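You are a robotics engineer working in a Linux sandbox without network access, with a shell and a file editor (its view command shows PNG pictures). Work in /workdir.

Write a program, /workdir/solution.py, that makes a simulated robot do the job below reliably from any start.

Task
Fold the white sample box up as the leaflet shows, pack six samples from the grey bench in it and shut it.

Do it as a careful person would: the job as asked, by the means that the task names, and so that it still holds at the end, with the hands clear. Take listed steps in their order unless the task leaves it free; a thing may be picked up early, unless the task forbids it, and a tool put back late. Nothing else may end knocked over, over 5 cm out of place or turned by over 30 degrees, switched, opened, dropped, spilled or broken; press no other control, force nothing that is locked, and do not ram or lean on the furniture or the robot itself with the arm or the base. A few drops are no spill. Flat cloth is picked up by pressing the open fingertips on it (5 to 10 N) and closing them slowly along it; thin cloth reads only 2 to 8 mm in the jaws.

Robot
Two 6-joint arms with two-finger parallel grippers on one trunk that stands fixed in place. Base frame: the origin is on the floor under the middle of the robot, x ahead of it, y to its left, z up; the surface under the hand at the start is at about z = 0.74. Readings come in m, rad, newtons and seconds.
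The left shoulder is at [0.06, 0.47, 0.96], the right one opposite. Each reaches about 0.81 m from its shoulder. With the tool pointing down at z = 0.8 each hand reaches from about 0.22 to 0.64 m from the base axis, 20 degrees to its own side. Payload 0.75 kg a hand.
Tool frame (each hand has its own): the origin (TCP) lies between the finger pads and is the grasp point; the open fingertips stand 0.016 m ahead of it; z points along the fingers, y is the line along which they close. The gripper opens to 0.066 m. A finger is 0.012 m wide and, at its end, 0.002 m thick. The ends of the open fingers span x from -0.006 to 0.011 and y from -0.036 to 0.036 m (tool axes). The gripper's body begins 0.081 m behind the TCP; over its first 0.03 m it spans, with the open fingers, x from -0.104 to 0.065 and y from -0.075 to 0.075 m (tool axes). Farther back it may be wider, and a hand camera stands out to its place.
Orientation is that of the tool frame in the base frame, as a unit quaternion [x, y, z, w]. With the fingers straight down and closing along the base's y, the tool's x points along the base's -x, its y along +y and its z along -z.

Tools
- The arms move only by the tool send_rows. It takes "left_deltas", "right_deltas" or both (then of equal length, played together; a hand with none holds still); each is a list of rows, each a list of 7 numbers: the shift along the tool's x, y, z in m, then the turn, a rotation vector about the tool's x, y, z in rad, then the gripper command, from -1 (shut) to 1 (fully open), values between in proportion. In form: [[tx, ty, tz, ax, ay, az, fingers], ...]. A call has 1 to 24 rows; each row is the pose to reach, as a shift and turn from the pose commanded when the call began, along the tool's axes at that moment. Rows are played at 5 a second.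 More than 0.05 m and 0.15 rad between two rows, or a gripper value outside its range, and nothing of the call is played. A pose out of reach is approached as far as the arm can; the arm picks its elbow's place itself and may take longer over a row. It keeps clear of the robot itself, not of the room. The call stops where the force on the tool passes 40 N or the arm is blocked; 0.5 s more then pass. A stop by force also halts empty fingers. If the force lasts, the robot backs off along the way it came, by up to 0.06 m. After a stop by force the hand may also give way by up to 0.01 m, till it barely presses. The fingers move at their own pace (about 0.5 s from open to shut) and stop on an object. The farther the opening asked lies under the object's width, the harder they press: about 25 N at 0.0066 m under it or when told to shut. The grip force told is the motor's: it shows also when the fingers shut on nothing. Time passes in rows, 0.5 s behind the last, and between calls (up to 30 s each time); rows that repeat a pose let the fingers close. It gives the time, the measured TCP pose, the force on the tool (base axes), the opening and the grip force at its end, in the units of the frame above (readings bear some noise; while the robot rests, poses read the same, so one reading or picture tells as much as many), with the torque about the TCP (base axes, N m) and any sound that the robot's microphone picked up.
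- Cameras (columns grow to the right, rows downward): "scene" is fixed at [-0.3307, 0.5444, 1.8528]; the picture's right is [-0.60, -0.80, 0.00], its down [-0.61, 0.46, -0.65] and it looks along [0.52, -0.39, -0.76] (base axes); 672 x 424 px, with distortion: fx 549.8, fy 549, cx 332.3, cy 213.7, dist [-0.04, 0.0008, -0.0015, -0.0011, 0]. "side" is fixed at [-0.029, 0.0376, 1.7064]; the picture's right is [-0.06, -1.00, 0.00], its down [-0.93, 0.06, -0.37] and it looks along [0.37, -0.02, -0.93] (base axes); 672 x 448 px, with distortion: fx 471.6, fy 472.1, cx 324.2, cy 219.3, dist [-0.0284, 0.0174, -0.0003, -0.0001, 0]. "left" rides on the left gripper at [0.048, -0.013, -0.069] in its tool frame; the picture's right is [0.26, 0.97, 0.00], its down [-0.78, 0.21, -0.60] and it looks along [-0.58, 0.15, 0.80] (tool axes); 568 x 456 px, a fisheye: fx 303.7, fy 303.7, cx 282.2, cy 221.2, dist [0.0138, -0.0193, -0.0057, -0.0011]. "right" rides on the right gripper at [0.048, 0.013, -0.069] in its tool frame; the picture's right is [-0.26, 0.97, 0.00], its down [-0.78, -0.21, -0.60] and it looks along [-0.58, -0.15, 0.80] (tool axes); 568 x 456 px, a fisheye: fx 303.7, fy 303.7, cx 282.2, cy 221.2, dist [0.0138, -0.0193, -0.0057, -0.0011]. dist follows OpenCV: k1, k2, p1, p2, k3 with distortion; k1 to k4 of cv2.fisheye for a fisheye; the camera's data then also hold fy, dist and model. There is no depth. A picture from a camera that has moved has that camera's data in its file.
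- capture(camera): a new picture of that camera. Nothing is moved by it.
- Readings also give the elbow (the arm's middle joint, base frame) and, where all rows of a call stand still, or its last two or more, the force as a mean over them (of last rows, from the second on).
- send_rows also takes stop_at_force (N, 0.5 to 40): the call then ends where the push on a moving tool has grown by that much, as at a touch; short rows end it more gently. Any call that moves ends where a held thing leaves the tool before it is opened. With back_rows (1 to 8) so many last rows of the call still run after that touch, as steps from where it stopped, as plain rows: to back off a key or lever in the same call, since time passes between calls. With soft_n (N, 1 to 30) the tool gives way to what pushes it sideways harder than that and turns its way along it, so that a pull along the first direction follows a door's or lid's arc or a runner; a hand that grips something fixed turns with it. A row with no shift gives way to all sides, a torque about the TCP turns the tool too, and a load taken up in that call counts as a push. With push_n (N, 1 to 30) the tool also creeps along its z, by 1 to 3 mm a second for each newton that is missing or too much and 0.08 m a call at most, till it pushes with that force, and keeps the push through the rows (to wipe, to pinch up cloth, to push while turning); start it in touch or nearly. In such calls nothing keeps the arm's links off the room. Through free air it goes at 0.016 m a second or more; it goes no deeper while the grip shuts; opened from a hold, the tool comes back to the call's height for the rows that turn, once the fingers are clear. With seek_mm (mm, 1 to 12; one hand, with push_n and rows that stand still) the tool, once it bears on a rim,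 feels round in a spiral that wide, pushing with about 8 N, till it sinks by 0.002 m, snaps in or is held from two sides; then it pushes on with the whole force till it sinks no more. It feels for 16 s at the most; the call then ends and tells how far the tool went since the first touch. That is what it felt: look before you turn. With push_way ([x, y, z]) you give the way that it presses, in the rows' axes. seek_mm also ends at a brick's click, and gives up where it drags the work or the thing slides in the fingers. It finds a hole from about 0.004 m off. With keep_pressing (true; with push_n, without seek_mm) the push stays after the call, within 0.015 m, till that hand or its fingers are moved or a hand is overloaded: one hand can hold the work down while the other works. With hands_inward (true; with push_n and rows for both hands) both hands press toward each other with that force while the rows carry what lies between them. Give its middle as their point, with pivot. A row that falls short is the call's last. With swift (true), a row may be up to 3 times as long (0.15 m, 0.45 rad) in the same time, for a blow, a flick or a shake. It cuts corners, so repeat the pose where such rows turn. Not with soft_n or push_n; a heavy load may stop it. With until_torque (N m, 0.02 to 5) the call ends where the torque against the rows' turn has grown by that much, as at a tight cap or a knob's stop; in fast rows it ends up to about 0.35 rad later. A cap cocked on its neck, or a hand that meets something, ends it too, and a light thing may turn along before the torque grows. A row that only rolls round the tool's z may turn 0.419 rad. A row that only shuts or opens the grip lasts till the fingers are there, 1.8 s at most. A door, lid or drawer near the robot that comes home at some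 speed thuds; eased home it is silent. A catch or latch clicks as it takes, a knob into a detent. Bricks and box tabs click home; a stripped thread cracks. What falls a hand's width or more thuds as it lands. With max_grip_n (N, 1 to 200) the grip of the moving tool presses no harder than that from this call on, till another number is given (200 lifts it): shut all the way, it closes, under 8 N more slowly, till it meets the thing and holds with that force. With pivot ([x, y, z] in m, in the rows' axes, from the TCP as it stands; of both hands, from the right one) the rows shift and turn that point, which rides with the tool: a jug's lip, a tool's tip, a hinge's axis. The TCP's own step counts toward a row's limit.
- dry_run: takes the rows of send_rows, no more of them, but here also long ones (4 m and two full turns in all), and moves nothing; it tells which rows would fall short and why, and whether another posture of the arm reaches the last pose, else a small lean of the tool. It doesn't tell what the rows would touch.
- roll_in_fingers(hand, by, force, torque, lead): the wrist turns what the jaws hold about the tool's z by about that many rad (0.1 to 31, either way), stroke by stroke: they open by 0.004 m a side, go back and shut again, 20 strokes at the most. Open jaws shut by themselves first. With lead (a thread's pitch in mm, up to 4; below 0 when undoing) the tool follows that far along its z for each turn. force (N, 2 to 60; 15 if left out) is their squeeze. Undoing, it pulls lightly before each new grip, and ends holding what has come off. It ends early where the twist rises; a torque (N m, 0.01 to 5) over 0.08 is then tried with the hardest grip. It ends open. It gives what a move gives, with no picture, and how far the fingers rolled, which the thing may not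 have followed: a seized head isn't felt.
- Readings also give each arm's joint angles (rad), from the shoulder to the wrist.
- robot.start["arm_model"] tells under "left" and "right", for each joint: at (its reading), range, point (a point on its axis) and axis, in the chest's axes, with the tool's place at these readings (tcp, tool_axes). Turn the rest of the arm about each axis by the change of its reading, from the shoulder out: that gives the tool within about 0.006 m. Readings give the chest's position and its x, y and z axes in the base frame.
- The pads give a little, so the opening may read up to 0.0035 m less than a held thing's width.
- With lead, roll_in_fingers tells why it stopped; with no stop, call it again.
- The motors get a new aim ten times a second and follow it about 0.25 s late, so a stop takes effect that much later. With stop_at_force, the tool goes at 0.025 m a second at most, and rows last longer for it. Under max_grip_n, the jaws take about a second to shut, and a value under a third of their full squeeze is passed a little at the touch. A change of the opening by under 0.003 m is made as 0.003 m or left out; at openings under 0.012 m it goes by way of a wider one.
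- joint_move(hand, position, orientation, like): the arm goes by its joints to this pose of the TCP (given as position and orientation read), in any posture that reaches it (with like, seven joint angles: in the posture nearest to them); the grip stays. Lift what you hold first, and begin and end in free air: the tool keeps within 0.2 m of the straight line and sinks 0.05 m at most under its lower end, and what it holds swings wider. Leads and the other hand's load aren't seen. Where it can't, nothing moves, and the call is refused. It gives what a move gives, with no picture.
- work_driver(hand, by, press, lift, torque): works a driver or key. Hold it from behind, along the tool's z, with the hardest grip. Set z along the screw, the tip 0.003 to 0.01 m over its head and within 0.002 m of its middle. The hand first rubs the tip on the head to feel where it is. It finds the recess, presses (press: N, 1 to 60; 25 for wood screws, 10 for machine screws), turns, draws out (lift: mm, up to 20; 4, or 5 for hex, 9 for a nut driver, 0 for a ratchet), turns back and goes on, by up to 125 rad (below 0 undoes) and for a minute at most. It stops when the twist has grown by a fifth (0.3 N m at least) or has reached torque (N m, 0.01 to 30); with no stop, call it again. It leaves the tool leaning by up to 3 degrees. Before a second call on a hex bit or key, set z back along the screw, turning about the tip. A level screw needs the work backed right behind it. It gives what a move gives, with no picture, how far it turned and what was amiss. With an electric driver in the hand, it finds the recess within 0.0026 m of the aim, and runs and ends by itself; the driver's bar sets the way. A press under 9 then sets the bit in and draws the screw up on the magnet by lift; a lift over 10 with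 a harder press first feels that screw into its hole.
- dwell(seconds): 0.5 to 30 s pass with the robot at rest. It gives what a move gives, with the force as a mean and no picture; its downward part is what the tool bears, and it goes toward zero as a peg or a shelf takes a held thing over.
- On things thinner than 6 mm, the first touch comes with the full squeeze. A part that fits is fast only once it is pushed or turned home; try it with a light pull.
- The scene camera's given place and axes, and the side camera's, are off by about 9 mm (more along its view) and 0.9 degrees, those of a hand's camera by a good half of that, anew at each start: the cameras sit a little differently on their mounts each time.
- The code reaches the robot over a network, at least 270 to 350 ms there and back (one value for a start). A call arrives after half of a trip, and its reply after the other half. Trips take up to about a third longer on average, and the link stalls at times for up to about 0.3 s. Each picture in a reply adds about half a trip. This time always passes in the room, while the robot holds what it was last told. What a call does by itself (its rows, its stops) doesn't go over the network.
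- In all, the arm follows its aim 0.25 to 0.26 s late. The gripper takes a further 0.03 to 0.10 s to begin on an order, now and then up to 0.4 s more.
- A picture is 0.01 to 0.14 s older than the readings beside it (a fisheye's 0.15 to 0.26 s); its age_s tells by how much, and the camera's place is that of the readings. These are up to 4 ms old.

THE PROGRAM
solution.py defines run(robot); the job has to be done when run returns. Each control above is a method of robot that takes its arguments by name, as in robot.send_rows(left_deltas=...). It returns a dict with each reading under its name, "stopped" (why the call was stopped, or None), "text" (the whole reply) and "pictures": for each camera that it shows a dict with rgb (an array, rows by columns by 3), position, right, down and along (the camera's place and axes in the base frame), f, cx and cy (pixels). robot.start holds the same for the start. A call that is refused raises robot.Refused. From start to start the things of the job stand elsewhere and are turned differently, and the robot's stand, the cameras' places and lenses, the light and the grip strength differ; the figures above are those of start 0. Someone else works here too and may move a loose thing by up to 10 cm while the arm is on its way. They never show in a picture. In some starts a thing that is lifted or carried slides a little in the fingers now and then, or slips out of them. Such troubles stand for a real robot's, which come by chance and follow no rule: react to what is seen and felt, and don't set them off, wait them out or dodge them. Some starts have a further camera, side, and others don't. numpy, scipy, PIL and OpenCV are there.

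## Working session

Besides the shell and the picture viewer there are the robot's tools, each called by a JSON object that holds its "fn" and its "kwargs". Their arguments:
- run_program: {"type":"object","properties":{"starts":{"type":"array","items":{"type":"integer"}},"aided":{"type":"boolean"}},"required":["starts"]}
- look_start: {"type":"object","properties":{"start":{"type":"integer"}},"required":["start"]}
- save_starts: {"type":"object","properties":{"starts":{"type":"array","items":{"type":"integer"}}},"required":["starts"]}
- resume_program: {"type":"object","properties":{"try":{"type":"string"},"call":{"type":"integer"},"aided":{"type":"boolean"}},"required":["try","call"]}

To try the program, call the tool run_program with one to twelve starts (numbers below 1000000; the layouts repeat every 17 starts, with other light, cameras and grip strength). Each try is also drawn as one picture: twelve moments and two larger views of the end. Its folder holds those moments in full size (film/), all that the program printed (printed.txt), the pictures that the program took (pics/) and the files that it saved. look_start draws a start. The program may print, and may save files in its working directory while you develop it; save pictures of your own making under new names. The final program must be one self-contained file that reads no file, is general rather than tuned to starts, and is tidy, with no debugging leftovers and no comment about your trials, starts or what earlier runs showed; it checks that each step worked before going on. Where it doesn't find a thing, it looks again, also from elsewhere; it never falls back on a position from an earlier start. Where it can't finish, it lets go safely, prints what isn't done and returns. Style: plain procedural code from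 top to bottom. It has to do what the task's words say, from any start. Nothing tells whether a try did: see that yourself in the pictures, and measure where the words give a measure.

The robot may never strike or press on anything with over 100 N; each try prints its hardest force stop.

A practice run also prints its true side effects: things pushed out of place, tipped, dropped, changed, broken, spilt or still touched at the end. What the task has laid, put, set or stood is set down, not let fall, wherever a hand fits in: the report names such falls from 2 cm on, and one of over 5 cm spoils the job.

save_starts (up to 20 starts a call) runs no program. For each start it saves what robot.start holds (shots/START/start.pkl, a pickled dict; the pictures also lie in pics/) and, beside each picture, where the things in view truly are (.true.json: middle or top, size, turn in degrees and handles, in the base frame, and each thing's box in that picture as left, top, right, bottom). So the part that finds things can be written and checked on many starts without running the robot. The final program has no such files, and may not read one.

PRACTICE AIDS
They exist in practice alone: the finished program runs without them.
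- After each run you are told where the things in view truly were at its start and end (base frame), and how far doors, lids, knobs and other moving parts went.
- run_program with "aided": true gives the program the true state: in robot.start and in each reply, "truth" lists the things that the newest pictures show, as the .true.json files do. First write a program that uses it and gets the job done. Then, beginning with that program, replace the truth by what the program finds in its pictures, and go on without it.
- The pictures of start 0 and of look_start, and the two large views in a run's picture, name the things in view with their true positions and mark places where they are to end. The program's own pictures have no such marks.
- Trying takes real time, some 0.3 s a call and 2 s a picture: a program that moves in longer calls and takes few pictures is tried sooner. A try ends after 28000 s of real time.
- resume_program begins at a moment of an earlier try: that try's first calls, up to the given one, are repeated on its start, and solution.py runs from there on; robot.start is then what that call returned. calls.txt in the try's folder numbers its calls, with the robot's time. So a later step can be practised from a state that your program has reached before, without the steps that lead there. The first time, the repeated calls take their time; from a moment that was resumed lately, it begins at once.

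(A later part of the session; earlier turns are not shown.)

```bash
cd /workdir && ls -la . src && wc -l src/*.py
```

```text
.:
total 244
drwxr-xr-x 10 agent agent  4096 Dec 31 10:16 .
drwxr-xr-x 22 root  root   4096 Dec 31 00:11 ..
drwxr-xr-x  2 agent agent  4096 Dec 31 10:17 __pycache__
-rw-r--r--  1 agent agent  2063 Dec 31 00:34 ba.py
-rwxr-xr-x  1 agent agent   120 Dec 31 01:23 build.sh
-rw-r--r--  1 agent agent  2016 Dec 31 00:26 dev.py
-rw-r--r--  1 agent agent  2603 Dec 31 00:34 errm.py
-rw-r--r--  1 agent agent  3035 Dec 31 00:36 errm2.py
-rw-r--r--  1 agent agent     1 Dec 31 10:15 exp.py
-rw-r--r--  1 agent agent  1311 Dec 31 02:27 exp_a.py
-rw-r--r--  1 agent agent  2288 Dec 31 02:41 exp_trial.py
-rw-r--r--  1 agent agent  2113 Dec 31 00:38 fing.py
-rw-r--r--  1 agent agent  3533 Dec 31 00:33 flat.py
-rw-r--r--  1 agent agent  1948 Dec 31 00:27 kin.py
-rw-r--r--  1 agent agent   664 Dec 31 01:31 lg.py
-rw-r--r--  1 agent agent  1185 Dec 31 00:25 mont.py
-rw-r--r--  1 agent agent  1879 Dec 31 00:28 mot0.py
-rw-r--r--  1 agent agent  4590 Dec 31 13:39 off.py
drwxr-xr-x  3 agent agent  4096 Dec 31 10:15 old
-rw-r--r--  1 agent agent  1189 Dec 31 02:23 ov.py
drwxr-xr-x  2 agent agent  4096 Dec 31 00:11 pics
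-rw-r--r--  1 agent agent  1964 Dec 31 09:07 pv.py
-rw-r--r--  1 agent agent   485 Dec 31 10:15 res.py
drwxr-xr-x 78 agent agent  4096 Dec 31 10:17 runs
drwxr-xr-x 19 agent agent  4096 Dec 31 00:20 shots
-rw-r--r--  1 agent agent 82382 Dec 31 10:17 solution.py
drwxr-xr-x  2 agent agent  4096 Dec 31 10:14 src
drwxr-xr-x  3 agent agent  4096 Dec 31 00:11 start0
-rw-r--r--  1 agent agent   400 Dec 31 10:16 sub.py
-rw-r--r--  1 agent agent  1509 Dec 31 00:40 t_cal.py
-rw-r--r--  1 agent agent  1267 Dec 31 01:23 t_find.py
-rw-r--r--  1 agent agent  1640 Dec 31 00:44 t_fric.py
-rw-r--r--  1 agent agent  1271 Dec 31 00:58 t_kp.py
-rw-r--r--  1 agent agent   726 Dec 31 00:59 t_kp2.py
drwxr-xr-x  2 agent agent  4096 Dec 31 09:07 tmp
-rw-r--r--  1 agent agent   951 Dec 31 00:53 top.py

src:
total 112
drwxr-xr-x  2 agent agent  4096 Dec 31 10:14 .
drwxr-xr-x 10 agent agent  4096 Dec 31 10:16 ..
-rw-r--r--  1 agent agent  9519 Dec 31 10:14 a_geom.py
-rw-r--r--  1 agent agent 12906 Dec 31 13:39 b_see.py
-rw-r--r--  1 agent agent  4224 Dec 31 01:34 bb_find.py
-rw-r--r--  1 agent agent 11194 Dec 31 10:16 c_move.py
-rw-r--r--  1 agent agent  3227 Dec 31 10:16 d_look.py
-rw-r--r--  1 agent agent  4666 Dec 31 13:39 e_samples.py
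-rw-r--r--  1 agent agent 14427 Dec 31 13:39 f_tray.py
-rw-r--r--  1 agent agent 12664 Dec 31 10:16 g_lid.py
-rw-r--r--  1 agent agent  2037 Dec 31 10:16 h_run.py
-rw-r--r--  1 agent agent  7941 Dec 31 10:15 x_dev.py
  236 src/a_geom.py
  263 src/b_see.py
   73 src/bb_find.py
  247 src/c_move.py
   91 src/d_look.py
  100 src/e_samples.py
  292 src/f_tray.py
  266 src/g_lid.py
   56 src/h_run.py
  208 src/x_dev.py
 1832 total
```

```bash
cd /workdir && cat src/a_geom.py
```

```text
"""Fold the sample box as its leaflet shows, pack the six samples in it and shut it."""
import re

import cv2
import numpy as np
from scipy import ndimage
from scipy.spatial.transform import Rotation

HANDS = ("left", "right")
BENCH = 0.74
CARD = 0.003
MM = 0.001
X, Y, Z = np.eye(3)
S = {}


class Setback(Exception):
    """A step did not go as planned."""


def expect(condition, trouble):
    if not condition:
        raise Setback(trouble)


# ---------------------------------------------------------------- frames

def turn(axis, degrees):
    return Rotation.from_rotvec(np.radians(degrees) * np.asarray(axis, float)).as_matrix()


def frame(R=np.eye(3), p=(0, 0, 0)):
    T = np.eye(4)
    T[:3, :3], T[:3, 3] = R, p
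    return T


def inv(T):
    return frame(T[:3, :3].T, -T[:3, :3].T @ T[:3, 3])


def put(T, points):
    return np.asarray(points, float) @ T[:3, :3].T + T[:3, 3]


def unit(v):
    return np.asarray(v, float) / (np.linalg.norm(v, axis=-1, keepdims=True) + 1e-12)


def spin(v):
    return cv2.Rodrigues(np.array(v, float))[0]


def rotvec(R):
    return Rotation.from_matrix(R).as_rotvec()


def small(e):
    """The frame of a rotation vector and a shift."""
    return frame(spin(e[:3]), e[3:])


def about(point, axis, degrees):
    R = turn(axis, degrees)
    return frame(R, point - R @ point)


def shifted(T, by):
    return frame(T[:3, :3], T[:3, 3] + by)


def blend(A, B, t):
    return frame(A[:3, :3] @ spin(t * rotvec(A[:3, :3].T @ B[:3, :3])), A[:3, 3] * (1 - t) + B[:3, 3] * t)


def twists(T):
    """The six motions of a frame about and along its own axes, as columns (turn, speed at the origin)."""
    axes = T[:3, :3].T
    return np.r_[np.c_[axes, np.cross(T[:3, 3], axes)], np.c_[0 * axes, axes]].T


# ---------------------------------------------------------------- arms

SIGN = {"left": np.array([-1, 1, 1, -1, 1, -1.0]), "right": np.ones(6)}
SHOULDER = {"left": np.array([0.06, 0.47, 0.96]), "right": np.array([0.06, -0.47, 0.96])}
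LOW = np.array([-3.05, -1.81, 0.2, -3.05, -1.83, -3.05])
HIGH = np.array([3.05, 1.22, 3.1, 3.05, 2.19, 3.05])
FLANGE = frame([[0, 0, 1], [0, 1, 0], [-1, 0, 0]], [0.1998, 0, 0])
AXES = (Z, Y, Y, X, Y, X)
LINKS = (np.eye(4), frame(turn(Y, -90), [0.06, 0, 0.3]), frame(p=[0.3, 0, 0]), np.eye(4), np.eye(4), FLANGE)
GIVE = np.array([0.012, 0.0038, 0.0044, 0.03, 0.02, 0.05])
TIP = np.array([0.0035, 0, 0.016])
JAW = 0.066


def chain(hand, q, errors=np.zeros(42)):
    """The frames before each joint and that of the tool; each carries six small errors."""
    T, frames = frame(p=SHOULDER[hand]), []
    for j, angle in enumerate(q * SIGN[hand]):
        T = T @ small(errors[6 * j:6 * j + 6])
        frames.append(T)
        T = T @ frame(spin(AXES[j] * angle)) @ LINKS[j]
    return frames + [T @ small(errors[36:42])]


def joints_for(hand, T, like=None):
    """Joint angles for a tool pose (the nearest stretch if out of reach); the wrist is turned as in `like`."""
    R = T[:3, :3] @ FLANGE[:3, :3].T
    w = T[:3, 3] - R[:, 0] * FLANGE[0, 3] - SHOULDER[hand]
    upper, crook = np.hypot(0.06, 0.3), np.arctan2(0.06, 0.3)
    d = np.clip(np.linalg.norm(w), 0.02, upper + 0.29999)
    waist = np.arctan2(w[1], w[0])
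    lift = np.arctan2(np.hypot(w[0], w[1]), w[2]) - np.arccos((upper ** 2 + d * d - 0.09) / (2 * upper * d)) - crook
    elbow = np.pi - np.arccos((upper ** 2 + 0.09 - d * d) / (0.6 * upper)) + crook
    M = (spin(Z * waist) @ spin(Y * (lift + elbow - np.pi / 2))).T @ R
    roll, pitch, twist = np.arctan2(M[1, 0], -M[2, 0]), np.arccos(np.clip(M[0, 0], -1, 1)), np.arctan2(M[0, 1], M[0, 2])
    q = np.array([waist, lift, elbow, roll, pitch, twist]) * SIGN[hand]
    flipped = q - np.pi * np.sign(q) * [0, 0, 0, 1, 0, 1] - 2 * q * [0, 0, 0, 0, 1, 0]
    return q if like is None or abs(q - like).sum() <= abs(flipped - like).sum() else flipped


def slack(q):
    """How far the joints are from their nearest limit, in rad."""
    return min((q - LOW).min(), (HIGH - q).min())


# balls (x, y, z, radius) that cover one finger and the rest of a hand, in the tool frame
FINGER_BALLS = np.array([(3.5 * (back < 30) + way * min(17, 2 + 0.2 * back), 0.8 + min(0.27 * back, 17), 16 - back, min(4.5 + 0.22 * back, 17))
                         for back in (2, 7, 13, 20, 28, 38, 50, 64, 78) for way in (-1, 0, 1)]) * MM
HAND_BALLS = np.array([(0, y, -90, 25) for y in (-56, -28, 0, 28, 56)] +
                      [(50, 0, -74, 22), (-45, 0, -105, 22), (-85, 0, -105, 27), (0, 0, -135, 40), (0, 0, -185, 40)]) * MM


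def arm_balls(hand, q, opening):
    """Balls that cover an arm, in the base frame."""
    frames = chain(hand, q, S["x"][SLOT[hand]])
    finger = FINGER_BALLS + [0, opening / 2, 0, 0]
    balls = np.vstack([finger, finger * [1, -1, 1, 1], HAND_BALLS])
    links = np.vstack([np.linspace(frames[a][:3, 3], frames[b][:3, 3], 7) for a, b in ((1, 2), (2, 4))])
    return np.r_[np.c_[put(frames[-1], balls[:, :3]), balls[:, 3]], np.c_[links, np.full(len(links), 0.042)]]


# ---------------------------------------------------------------- the box (mm, as it lies flat)

def mirrored(points):
    return [(-x, y) for x, y in points[::-1]]


def symmetric(points):
    return points + mirrored(points)


SIDE = [(96.5, -78.5), (141.4, -78.5), (141.4, 78.5), (96.5, 78.5)]
FRONT_EAR = [(99.5, -135.6), (130.1, -135.6), (139.5, -117.1), (139.5, -78.5), (99.5, -78.5)]
BACK_EAR = [(99.5, 78.5), (139.4, 78.5), (139.4, 111), (129.3, 130.8), (99.5, 130.8)]
WING = [(92.5, 133.9), (100.3, 136.7), (109.4, 143.6), (118.4, 155.4), (128.7, 174.6), (128.7, 258.4), (92.5, 272.5)]
# name: parent, a point of the crease, its axis, the outline
PANELS = {
    "base": (None, (0, 0), Z, symmetric([(96.5, -81.5), (96.5, 81.5)])),
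    "left side": ("base", (-96.5, 0), Y, mirrored(SIDE)),
    "right side": ("base", (96.5, 0), -Y, SIDE),
    "left front ear": ("left side", (0, -78.5), -X, mirrored(FRONT_EAR)),
    "right front ear": ("right side", (0, -78.5), -X, FRONT_EAR),
    "left back ear": ("left side", (0, 78.5), X, mirrored(BACK_EAR)),
    "right back ear": ("right side", (0, 78.5), X, BACK_EAR),
    "front wall": ("base", (0, -81.5), -X, symmetric([(97.5, -126.5), (97.5, -81.5)])),
    "wall top": ("front wall", (0, -126.5), -X, symmetric([(94, -133.5), (94, -126.5)])),
    "inner wall": ("wall top", (0, -133.5), -X, symmetric([(90.8, -175.5), (93.6, -133.5)])),
    "back wall": ("base", (0, 81.5), X, symmetric([(96.5, 81.5), (96.5, 126.5)])),
    "lid": ("back wall", (0, 126.5), X, symmetric([(92.5, 126.5), (92.5, 279.5)])),
    "left lid wing": ("lid", (-92.5, 0), Y, mirrored(WING)),
    "right lid wing": ("lid", (92.5, 0), -Y, WING),
    "lid flap": ("lid", (0, 279.5), X, symmetric([(87, 279.5), (75.4, 315.6)])),
}
NAMES = list(PANELS)
FOLDS = NAMES[1:]
SIDES, FRONT_EARS, BACK_EARS, FRONT, LID, WINGS = FOLDS[:2], FOLDS[2:4], FOLDS[4:6], FOLDS[6:9], FOLDS[9:11], FOLDS[11:13]


def crease(name):
    """A point of the crease and its axis, in the flat blank."""
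    _, (x, y), axis, _ = PANELS[name]
    return np.array([x * MM, y * MM, CARD / 2]), axis


def panel_frames(base, angles):
    """Where each panel has carried the flat blank's frame; angles in degrees by name."""
    frames = {"base": base}
    for name in FOLDS:
        frames[name] = frames[PANELS[name][0]] @ about(*crease(name), angles[name])
    return frames


def hangs_on(name, fold):
    return name is not None and (name == fold or hangs_on(PANELS[name][0], fold))


def rim_points():
    """Points along every panel's outline: panel, place, outward normal, and whether they lie on a crease."""
    rows = []
    for index, name in enumerate(NAMES):
        corners = np.array(PANELS[name][3]) * MM
        creases = [crease(n) for n in FOLDS if name in (n, PANELS[n][0])]
        for a, b in zip(corners, np.roll(corners, -1, 0)):
            length = np.linalg.norm(b - a)
            way = (b - a) / length
            for s in np.linspace(0.0025, length - 0.0025, int(length / 0.005)) if length > 0.008 else []:
                p = np.r_[a + way * s, CARD / 2]
                joined = any(np.linalg.norm(np.cross(p - c, axis)) < 1e-4 for c, axis in creases)
                if name == "inner wall" and p[1] < -0.175:
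                    if min(abs(abs(p[0]) - 0.0345), abs(abs(p[0]) - 0.0705)) < 0.003:
                        continue
                    p[1] -= CARD * (0.0345 < abs(p[0]) < 0.0705)
                rows.append([index, *p, way[1], -way[0], 0, joined])
    rows = np.array(rows)
    return rows[:, 0].astype(int), rows[:, 1:4], rows[:, 4:7], rows[:, 7] > 0


RIM_PANEL, RIM_PLACE, RIM_NORMAL, RIM_CREASE = rim_points()
CARRIES = np.array([[hangs_on(name, fold) for fold in FOLDS] for name in NAMES])


def first_hit(frames, eye, ways, skip=None):
    """For rays from the eye: the distance to the first panel met (inf if none) and its index."""
    best, which = np.full(len(ways), np.inf), np.full(len(ways), -1)
    for index, name in enumerate(NAMES):
        T = frames[name]
        o, d = put(inv(T), eye), ways @ T[:3, :3]
        t = (CARD / 2 - o[2]) / (d[:, 2] + 1e-12)
        at = o[:2] + t[:, None] * d[:, :2]
        corners = np.array(PANELS[name][3]) * MM
        edges = np.roll(corners, -1, 0) - corners
        inside = ((at[:, None, 1] - corners[:, 1]) * edges[:, 0] >= (at[:, None, 0] - corners[:, 0]) * edges[:, 1]).all(1)
        nearer = inside & (t > 0) & (t < best) & (skip != index)
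        best[nearer], which[nearer] = t[nearer], index
    return best, which
```

```bash
cd /workdir && cat src/b_see.py
```

```text
# ---------------------------------------------------------------- cameras

def given_pose(pic):
    axes = np.array([pic["right"], pic["down"], pic["along"]]).T
    return frame(Rotation.from_matrix(axes).as_matrix(), pic["position"])


def project(pic, eye, points):
    """Pixels of base-frame points; NaN outside the lens's field."""
    c, k = put(inv(eye), points), pic["dist"]
    r = np.hypot(c[..., 0], c[..., 1]) + 1e-12
    angle = np.arctan2(r, c[..., 2])
    if pic["model"] == "fisheye":
        scale = np.where(angle < 1.03, angle * np.polyval([k[3], k[2], k[1], k[0], 1], angle ** 2) / r, np.nan)
        x, y = c[..., 0] * scale, c[..., 1] * scale
    else:
        depth = np.where(angle < 0.95, c[..., 2], np.nan)
        a, b = c[..., 0] / depth, c[..., 1] / depth
        r2 = a * a + b * b
        scale = np.polyval([k[4], k[1], k[0], 1], r2)
        x = a * scale + 2 * k[2] * a * b + k[3] * (r2 + 2 * a * a)
        y = b * scale + k[2] * (r2 + 2 * b * b) + 2 * k[3] * a * b
    return np.stack([pic["f"] * x + pic["cx"], pic["fy"] * y + pic["cy"]], -1)


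def pixel_slopes(pic, eye, points):
    """Pixels of points, and their change per metre along each base axis."""
    pixels = project(pic, eye, points)
    return pixels, np.stack([project(pic, eye, points + 1e-5 * a) - pixels for a in np.eye(3)], -1) / 1e-5


def sample(image, pixels):
    return ndimage.map_coordinates(image, np.nan_to_num(pixels[..., ::-1], nan=-9).T, order=1, cval=np.nan).T


# ---------------------------------------------------------------- one estimate of arms, cameras and box

SLOT = {"left": slice(0, 48), "right": slice(48, 96), "scene": slice(96, 102), "side": slice(102, 108),
        "jitter": slice(108, 114), "box": slice(114, 120), "folds": slice(120, 134)}
FINGER_EDGES = np.array([[[8.7, 0.1, 16], [13.6, 10.5, -8.2]], [[-1.7, 0, 16], [6.6, 0.1, 16]],
                         [[-19.9, 5.3, -37.2], [-1.7, 0, 16]]]) * MM
FAINT = 0.045
SPAN = {name: (-75, 125) for name in FOLDS if "ear" in name}


def begin_estimate():
    arm = np.tile(np.r_[np.full(3, 0.006), np.full(3, 0.0012)], (8, 1))
    arm[:6, :3] += 0.04 * np.array(AXES)
    arm[0] += [0.008, 0.008, 0, 0.003, 0.003, 0.003]
    arm[7] = [0.008] * 3 + [0.0035] * 3
    fixed = [0.015] * 3 + [0.01] * 3
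    spread = np.r_[arm.ravel(), arm.ravel(), fixed, fixed, np.zeros(6), 1e-4, 1e-4, 0.05, 0.02, 0.02, 1e-4, np.full(14, 0.002)]
    S["x"], S["P"] = np.zeros(len(spread)), np.diag(spread ** 2)


def loosen(index, spread):
    """Let some entries of the estimate have changed by about this much."""
    index = np.atleast_1d(np.arange(len(S["x"]))[index])
    S["P"][index, index] += np.square(spread)


def fold_slot(name):
    return SLOT["folds"].start + FOLDS.index(name)


def box_pose(x=None):
    e = (S["x"] if x is None else x)[SLOT["box"]]
    return frame(spin(Z * e[2]) @ spin([e[0], e[1], 0]), e[3:] + BENCH * Z)


def fold_angles(x=None):
    return dict(zip(FOLDS, np.degrees((S["x"] if x is None else x)[SLOT["folds"]])))


def true_tool(hand, q):
    return chain(hand, q, S["x"][SLOT[hand]])[-1]


def eye_of(pic, x):
    """The camera's true pose, and how each entry of the estimate moves it."""
    name, motion = pic["camera"], np.zeros((6, len(x)))
    e = x[SLOT[name]]
    if name in HANDS:
        frames = chain(name, pic["joints"], e)
        frames.append(frames[-1] @ S["mount"][name] @ small(e[42:]))
    else:
        frames = [given_pose(pic) @ small(e)]
    motion[:, SLOT[name]] = np.hstack([twists(T) for T in frames])
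    motion[:, SLOT["jitter"]] = twists(frames[-1])
    return frames[-1] @ small(x[SLOT["jitter"]]), motion


def prepare(name, pic):
    pic = dict(pic, camera=name, grey=cv2.GaussianBlur(pic["rgb"].min(2).astype(np.float32), (0, 0), 0.7))
    pic["white"] = np.percentile(pic["grey"], 98)
    if name in HANDS:
        pic["joints"] = joints_for(name, given_pose(pic) @ inv(S["mount"][name]), S["q"][name])
        pic["width"] = S["reply"][name + "_width"]
    pic["balls"] = np.vstack([arm_balls(hand, S["q"][hand], S["reply"][hand + "_width"]) for hand in HANDS])
    return pic


def hidden(pic, eye, points):
    """Which points the robot's own arms hide from the eye."""
    centres, radii = pic["balls"][:, :3] - eye, pic["balls"][:, 3]
    outside = np.linalg.norm(centres, axis=1) > radii + 0.012
    centres, radii, sight = centres[outside], radii[outside], points - eye
    along = np.clip(unit(sight) @ centres.T, 0, np.linalg.norm(sight, axis=1)[:, None])
    return ((centres ** 2).sum(1) - 2 * along * (unit(sight) @ centres.T) + along ** 2 < radii ** 2).any(1)


def box_edges(pic, x):
    """Where white card ends in the picture, as the estimate x has it: against the bench, or at a brown cut face.

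    Gives pixels, normals, their slopes by x, the panels, and the width of those that are thin lines on white."""
    eye, eye_motion = eye_of(pic, x)
    frames, origin = panel_frames(box_pose(x), fold_angles(x)), eye[:3, 3]
    T = np.array([frames[name] for name in NAMES])[RIM_PANEL]
    middle = np.einsum("nij,nj->ni", T[:, :3, :3], RIM_PLACE) + T[:, :3, 3]
    outward, face, sight = np.einsum("nij,nj->ni", T[:, :3, :3], RIM_NORMAL), T[:, :3, 2], middle - origin
    face = face * -np.sign((face * sight).sum(1))[:, None]
    across = unit(np.cross(sight, np.cross(outward, face)))
    across *= np.sign((across * outward).sum(1))[:, None]
    distance = np.linalg.norm(sight, axis=1)
    pixel = distance / pic["f"]
    cut = np.maximum(0, -CARD * (face * across).sum(1)) * ~RIM_CREASE
    points = middle + np.where(RIM_CREASE[:, None], across, face) * CARD / 2
    inner, outer = (np.isfinite(first_hit(frames, origin, unit(points + across * by[:, None] - origin))[0])
                    for by in (-np.maximum(2.5 * pixel, 0.002), cut + 3 * pixel))
    line = inner & outer & (cut > 0.9 * pixel) & (cut < 3.5 * pixel)
    backward = outer & ~inner & (cut > 0)
    keep = line | backward | inner & (~outer | (cut >= 3.5 * pixel))
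    keep &= first_hit(frames, origin, unit(sight), RIM_PANEL)[0] > distance - 0.005 * RIM_CREASE - 0.001
    points = points + across * (cut * (line / 2 + backward))[:, None]
    pixels, slopes = pixel_slopes(pic, eye, points)
    height, width = pic["grey"].shape
    keep &= (pixels > 4).all(1) & (pixels < [width - 5, height - 5]).all(1) & np.isfinite(slopes).all((1, 2)) & ~hidden(pic, origin, points)
    points, pixels, slopes, panel = points[keep], pixels[keep], slopes[keep], RIM_PANEL[keep]
    along = np.einsum("nij,nj->ni", slopes, np.cross(outward, face)[keep])
    normals = unit(along[:, ::-1] * [1, -1])
    normals *= (np.sign(np.einsum("ni,nij,nj->n", normals, slopes, across[keep])) * np.where(backward[keep], -1, 1))[:, None]
    pull = np.einsum("ni,nij->nj", normals, slopes)
    wrench = np.c_[np.cross(points, pull), pull]
    J = -wrench @ eye_motion
    J[:, SLOT["box"]] = wrench @ np.c_[twists(frames["base"])[:, :3], twists(np.eye(4))[:, 3:]]
    for j, name in enumerate(FOLDS):
        point, axis = crease(name)
        axis = frames[name][:3, :3] @ axis
        J[:, fold_slot(name)] = wrench @ np.r_[axis, np.cross(put(frames[name], point), axis)] * CARRIES[panel, j]
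    return pixels, normals, J, panel, (line * cut / pixel)[keep]


def finger_edges(pic, x):
    """The outline of a hand's own fingertips in its camera."""
    name = pic["camera"]
    eye = S["mount"][name] @ small(x[SLOT[name]][42:])
    points, ways = [], []
    for side in (-1, 1):
        for (a, b), count in zip(FINGER_EDGES if pic["width"] > 0.01 else FINGER_EDGES[:1], (12, 5, 12)):
            for t in np.linspace(0.15, 0.9, count):
                points.append((a + (b - a) * t + Y * pic["width"] / 2) * [1, side, 1])
                ways.append((b - a) * [1, side, 1] * side)
    points = np.array(points)
    pixels, slopes = pixel_slopes(pic, eye, points)
    normals = unit(np.einsum("nij,nj->ni", slopes, ways)[:, ::-1] * [-1, 1])
    pull = np.einsum("ni,nij->nj", normals, slopes)
    J = np.zeros((len(points), len(x)))
    J[:, SLOT[name].stop - 6:SLOT[name].stop] = -np.c_[np.cross(points, pull), pull] @ twists(eye)
    return pixels, normals, J, np.full(len(points), -1), np.zeros(len(points))


def contrasts(pic, edges, reach):
    """Offsets along the edges' normals, and how much each place there looks like that edge."""
    pixels, normals, _, panel, line = edges
    offsets = np.arange(-reach - 0.5, reach + 0.6, 0.5)

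    def level(shift):
        return sample(pic["grey"], pixels[:, None] + (offsets + np.reshape(shift, (-1, 1)))[..., None] * normals[:, None]) / pic["white"]

    inner, outer = level(-2.5), level(2.5)
    fits = np.where(panel[:, None] < 0, (outer < 0.4) & (inner > 1.6 * outer), (inner > 0.3) & (outer < 0.85 * inner))
    step = (level(-1) - level(1)) * fits
    dark = np.minimum(level(-line / 2 - 1.5), level(line / 2 + 1.5)) - level(0)
    return offsets, np.nan_to_num(np.where(line[:, None] > 0, dark, step))


def nearest_edges(pic, edges, reach):
    """For each edge point the offset of its best match within reach, and that match's contrast."""
    offsets, contrast = contrasts(pic, edges, reach)
    peaks = np.where((contrast >= np.roll(contrast, 1, 1)) & (contrast > np.roll(contrast, -1, 1)), contrast, 0)
    peaks[:, [0, -1]] = 0
    k, i = (peaks * (1 - 0.6 * (offsets / reach) ** 2)).argmax(1).clip(1, len(offsets) - 2), np.arange(len(peaks))
    a, b, c = contrast[i, k - 1], contrast[i, k], contrast[i, k + 1]
    return offsets[k] + np.clip(0.25 * (a - c) / (a - 2 * b + c - 1e-9), -0.5, 0.5), peaks[i, k]


def fit(pic, model, reaches, guess, noise=0.8):
    """Match a model's edges with the picture, from coarse to fine. Gives the new estimate and what matched."""
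    prior, P = S["x"].copy(), S["P"].copy()
    jitter = SLOT["jitter"]
    prior[jitter], P[jitter], P[:, jitter] = 0, 0, 0
    P[jitter, jitter] = np.diag(np.square([0.0015] * 3 + [0.0004] * 3))
    x = guess
    for reach in reaches:
        edges = model(pic, x)
        J, panel = edges[2:4]
        if len(J) < 8:
            return dict(x=prior, P=P, panel=panel, good=np.zeros(len(panel), bool))
        miss, contrast = nearest_edges(pic, edges, reach)
        new = x
        for _ in range(4):
            weight = (contrast > FAINT) / (1 + ((miss - J @ (new - x)) / (reach / (2 if new is x else 5))) ** 2) / max(noise, reach / 5) ** 2
            gain = np.linalg.solve(np.eye(len(x)) + P @ (J.T * weight) @ J, P)
            new = prior + gain @ (J.T @ (weight * (miss + J @ (x - prior))))
        good = (contrast > FAINT) & (abs(miss - J @ (new - x)) < 1.2)
        x = new
    return dict(x=x, P=(gain + gain.T) / 2, panel=panel, good=good)


def best_guess(pic, x, without=(), tries=1500):
    """Among estimates drawn from the uncertainty around x, the one whose edges best lie on the picture's."""
    edges = box_edges(pic, x)
    keep = ~CARRIES[edges[3]][:, [FOLDS.index(name) for name in without]].any(1)
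    if keep.sum() < 8:
        return x
    offsets, contrast = contrasts(pic, [part[keep] for part in edges], 60)
    values, vectors = np.linalg.eigh(S["P"])
    draws = np.random.default_rng(0).normal(size=(len(values), tries)) * np.linspace(0, 1.3, tries)
    J, best = edges[2][keep] @ vectors * np.sqrt(values.clip(0)), np.zeros(len(values))
    for scale, blur in ((1, 8), (0.6, 6), (0.35, 4), (0.2, 3), (0.1, 2)):
        near = ndimage.gaussian_filter1d(ndimage.maximum_filter1d(np.clip(contrast / FAINT - 0.7, 0, 2), blur, 1), blur / 2, 1)
        steps = best[:, None] + draws * scale
        at = np.clip(np.round(2 * (J @ steps - offsets[0])), 0, len(offsets) - 1).astype(int)
        best = steps[:, (np.take_along_axis(near, at, 1).sum(0) - ((np.linalg.pinv(J, 0.01) @ J @ steps) ** 2).sum(0)).argmax()]
    return x + vectors * np.sqrt(values.clip(0)) @ np.linalg.pinv(J, 0.01) @ J @ best


def best_fold(pic, x, name):
    """The estimate x with this fold at the angle, out of all that it can have, that best explains the picture."""
    scores, trials = [], []
    for angle in np.arange(*SPAN.get(name, (-4, 125)), 3):
        trial = x.copy()
        trial[fold_slot(name)] = np.radians(angle)
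        miss, contrast = nearest_edges(pic, box_edges(pic, trial), 4)
        scores.append((np.clip(contrast / FAINT - 0.7, 0, 1) * np.exp(-(miss / 3) ** 2) - 0.35).sum() - abs(angle - fold_angles(x)[name]) / 40)
        trials.append(trial)
    return trials[np.argmax(scores)]


def match_box(pic, unsure=()):
    """The estimate brought into line with a picture; the folds named may be at any angle."""
    x = best_guess(pic, S["x"], unsure)
    for name in unsure:
        x = best_fold(pic, x, name)
        S["x"][fold_slot(name)] = x[fold_slot(name)]
        loosen(fold_slot(name), 0.05)
    return fit(pic, box_edges, (8, 5, 3, 3), x)


def accept(result):
    S["x"], S["P"] = result["x"], result["P"]
```

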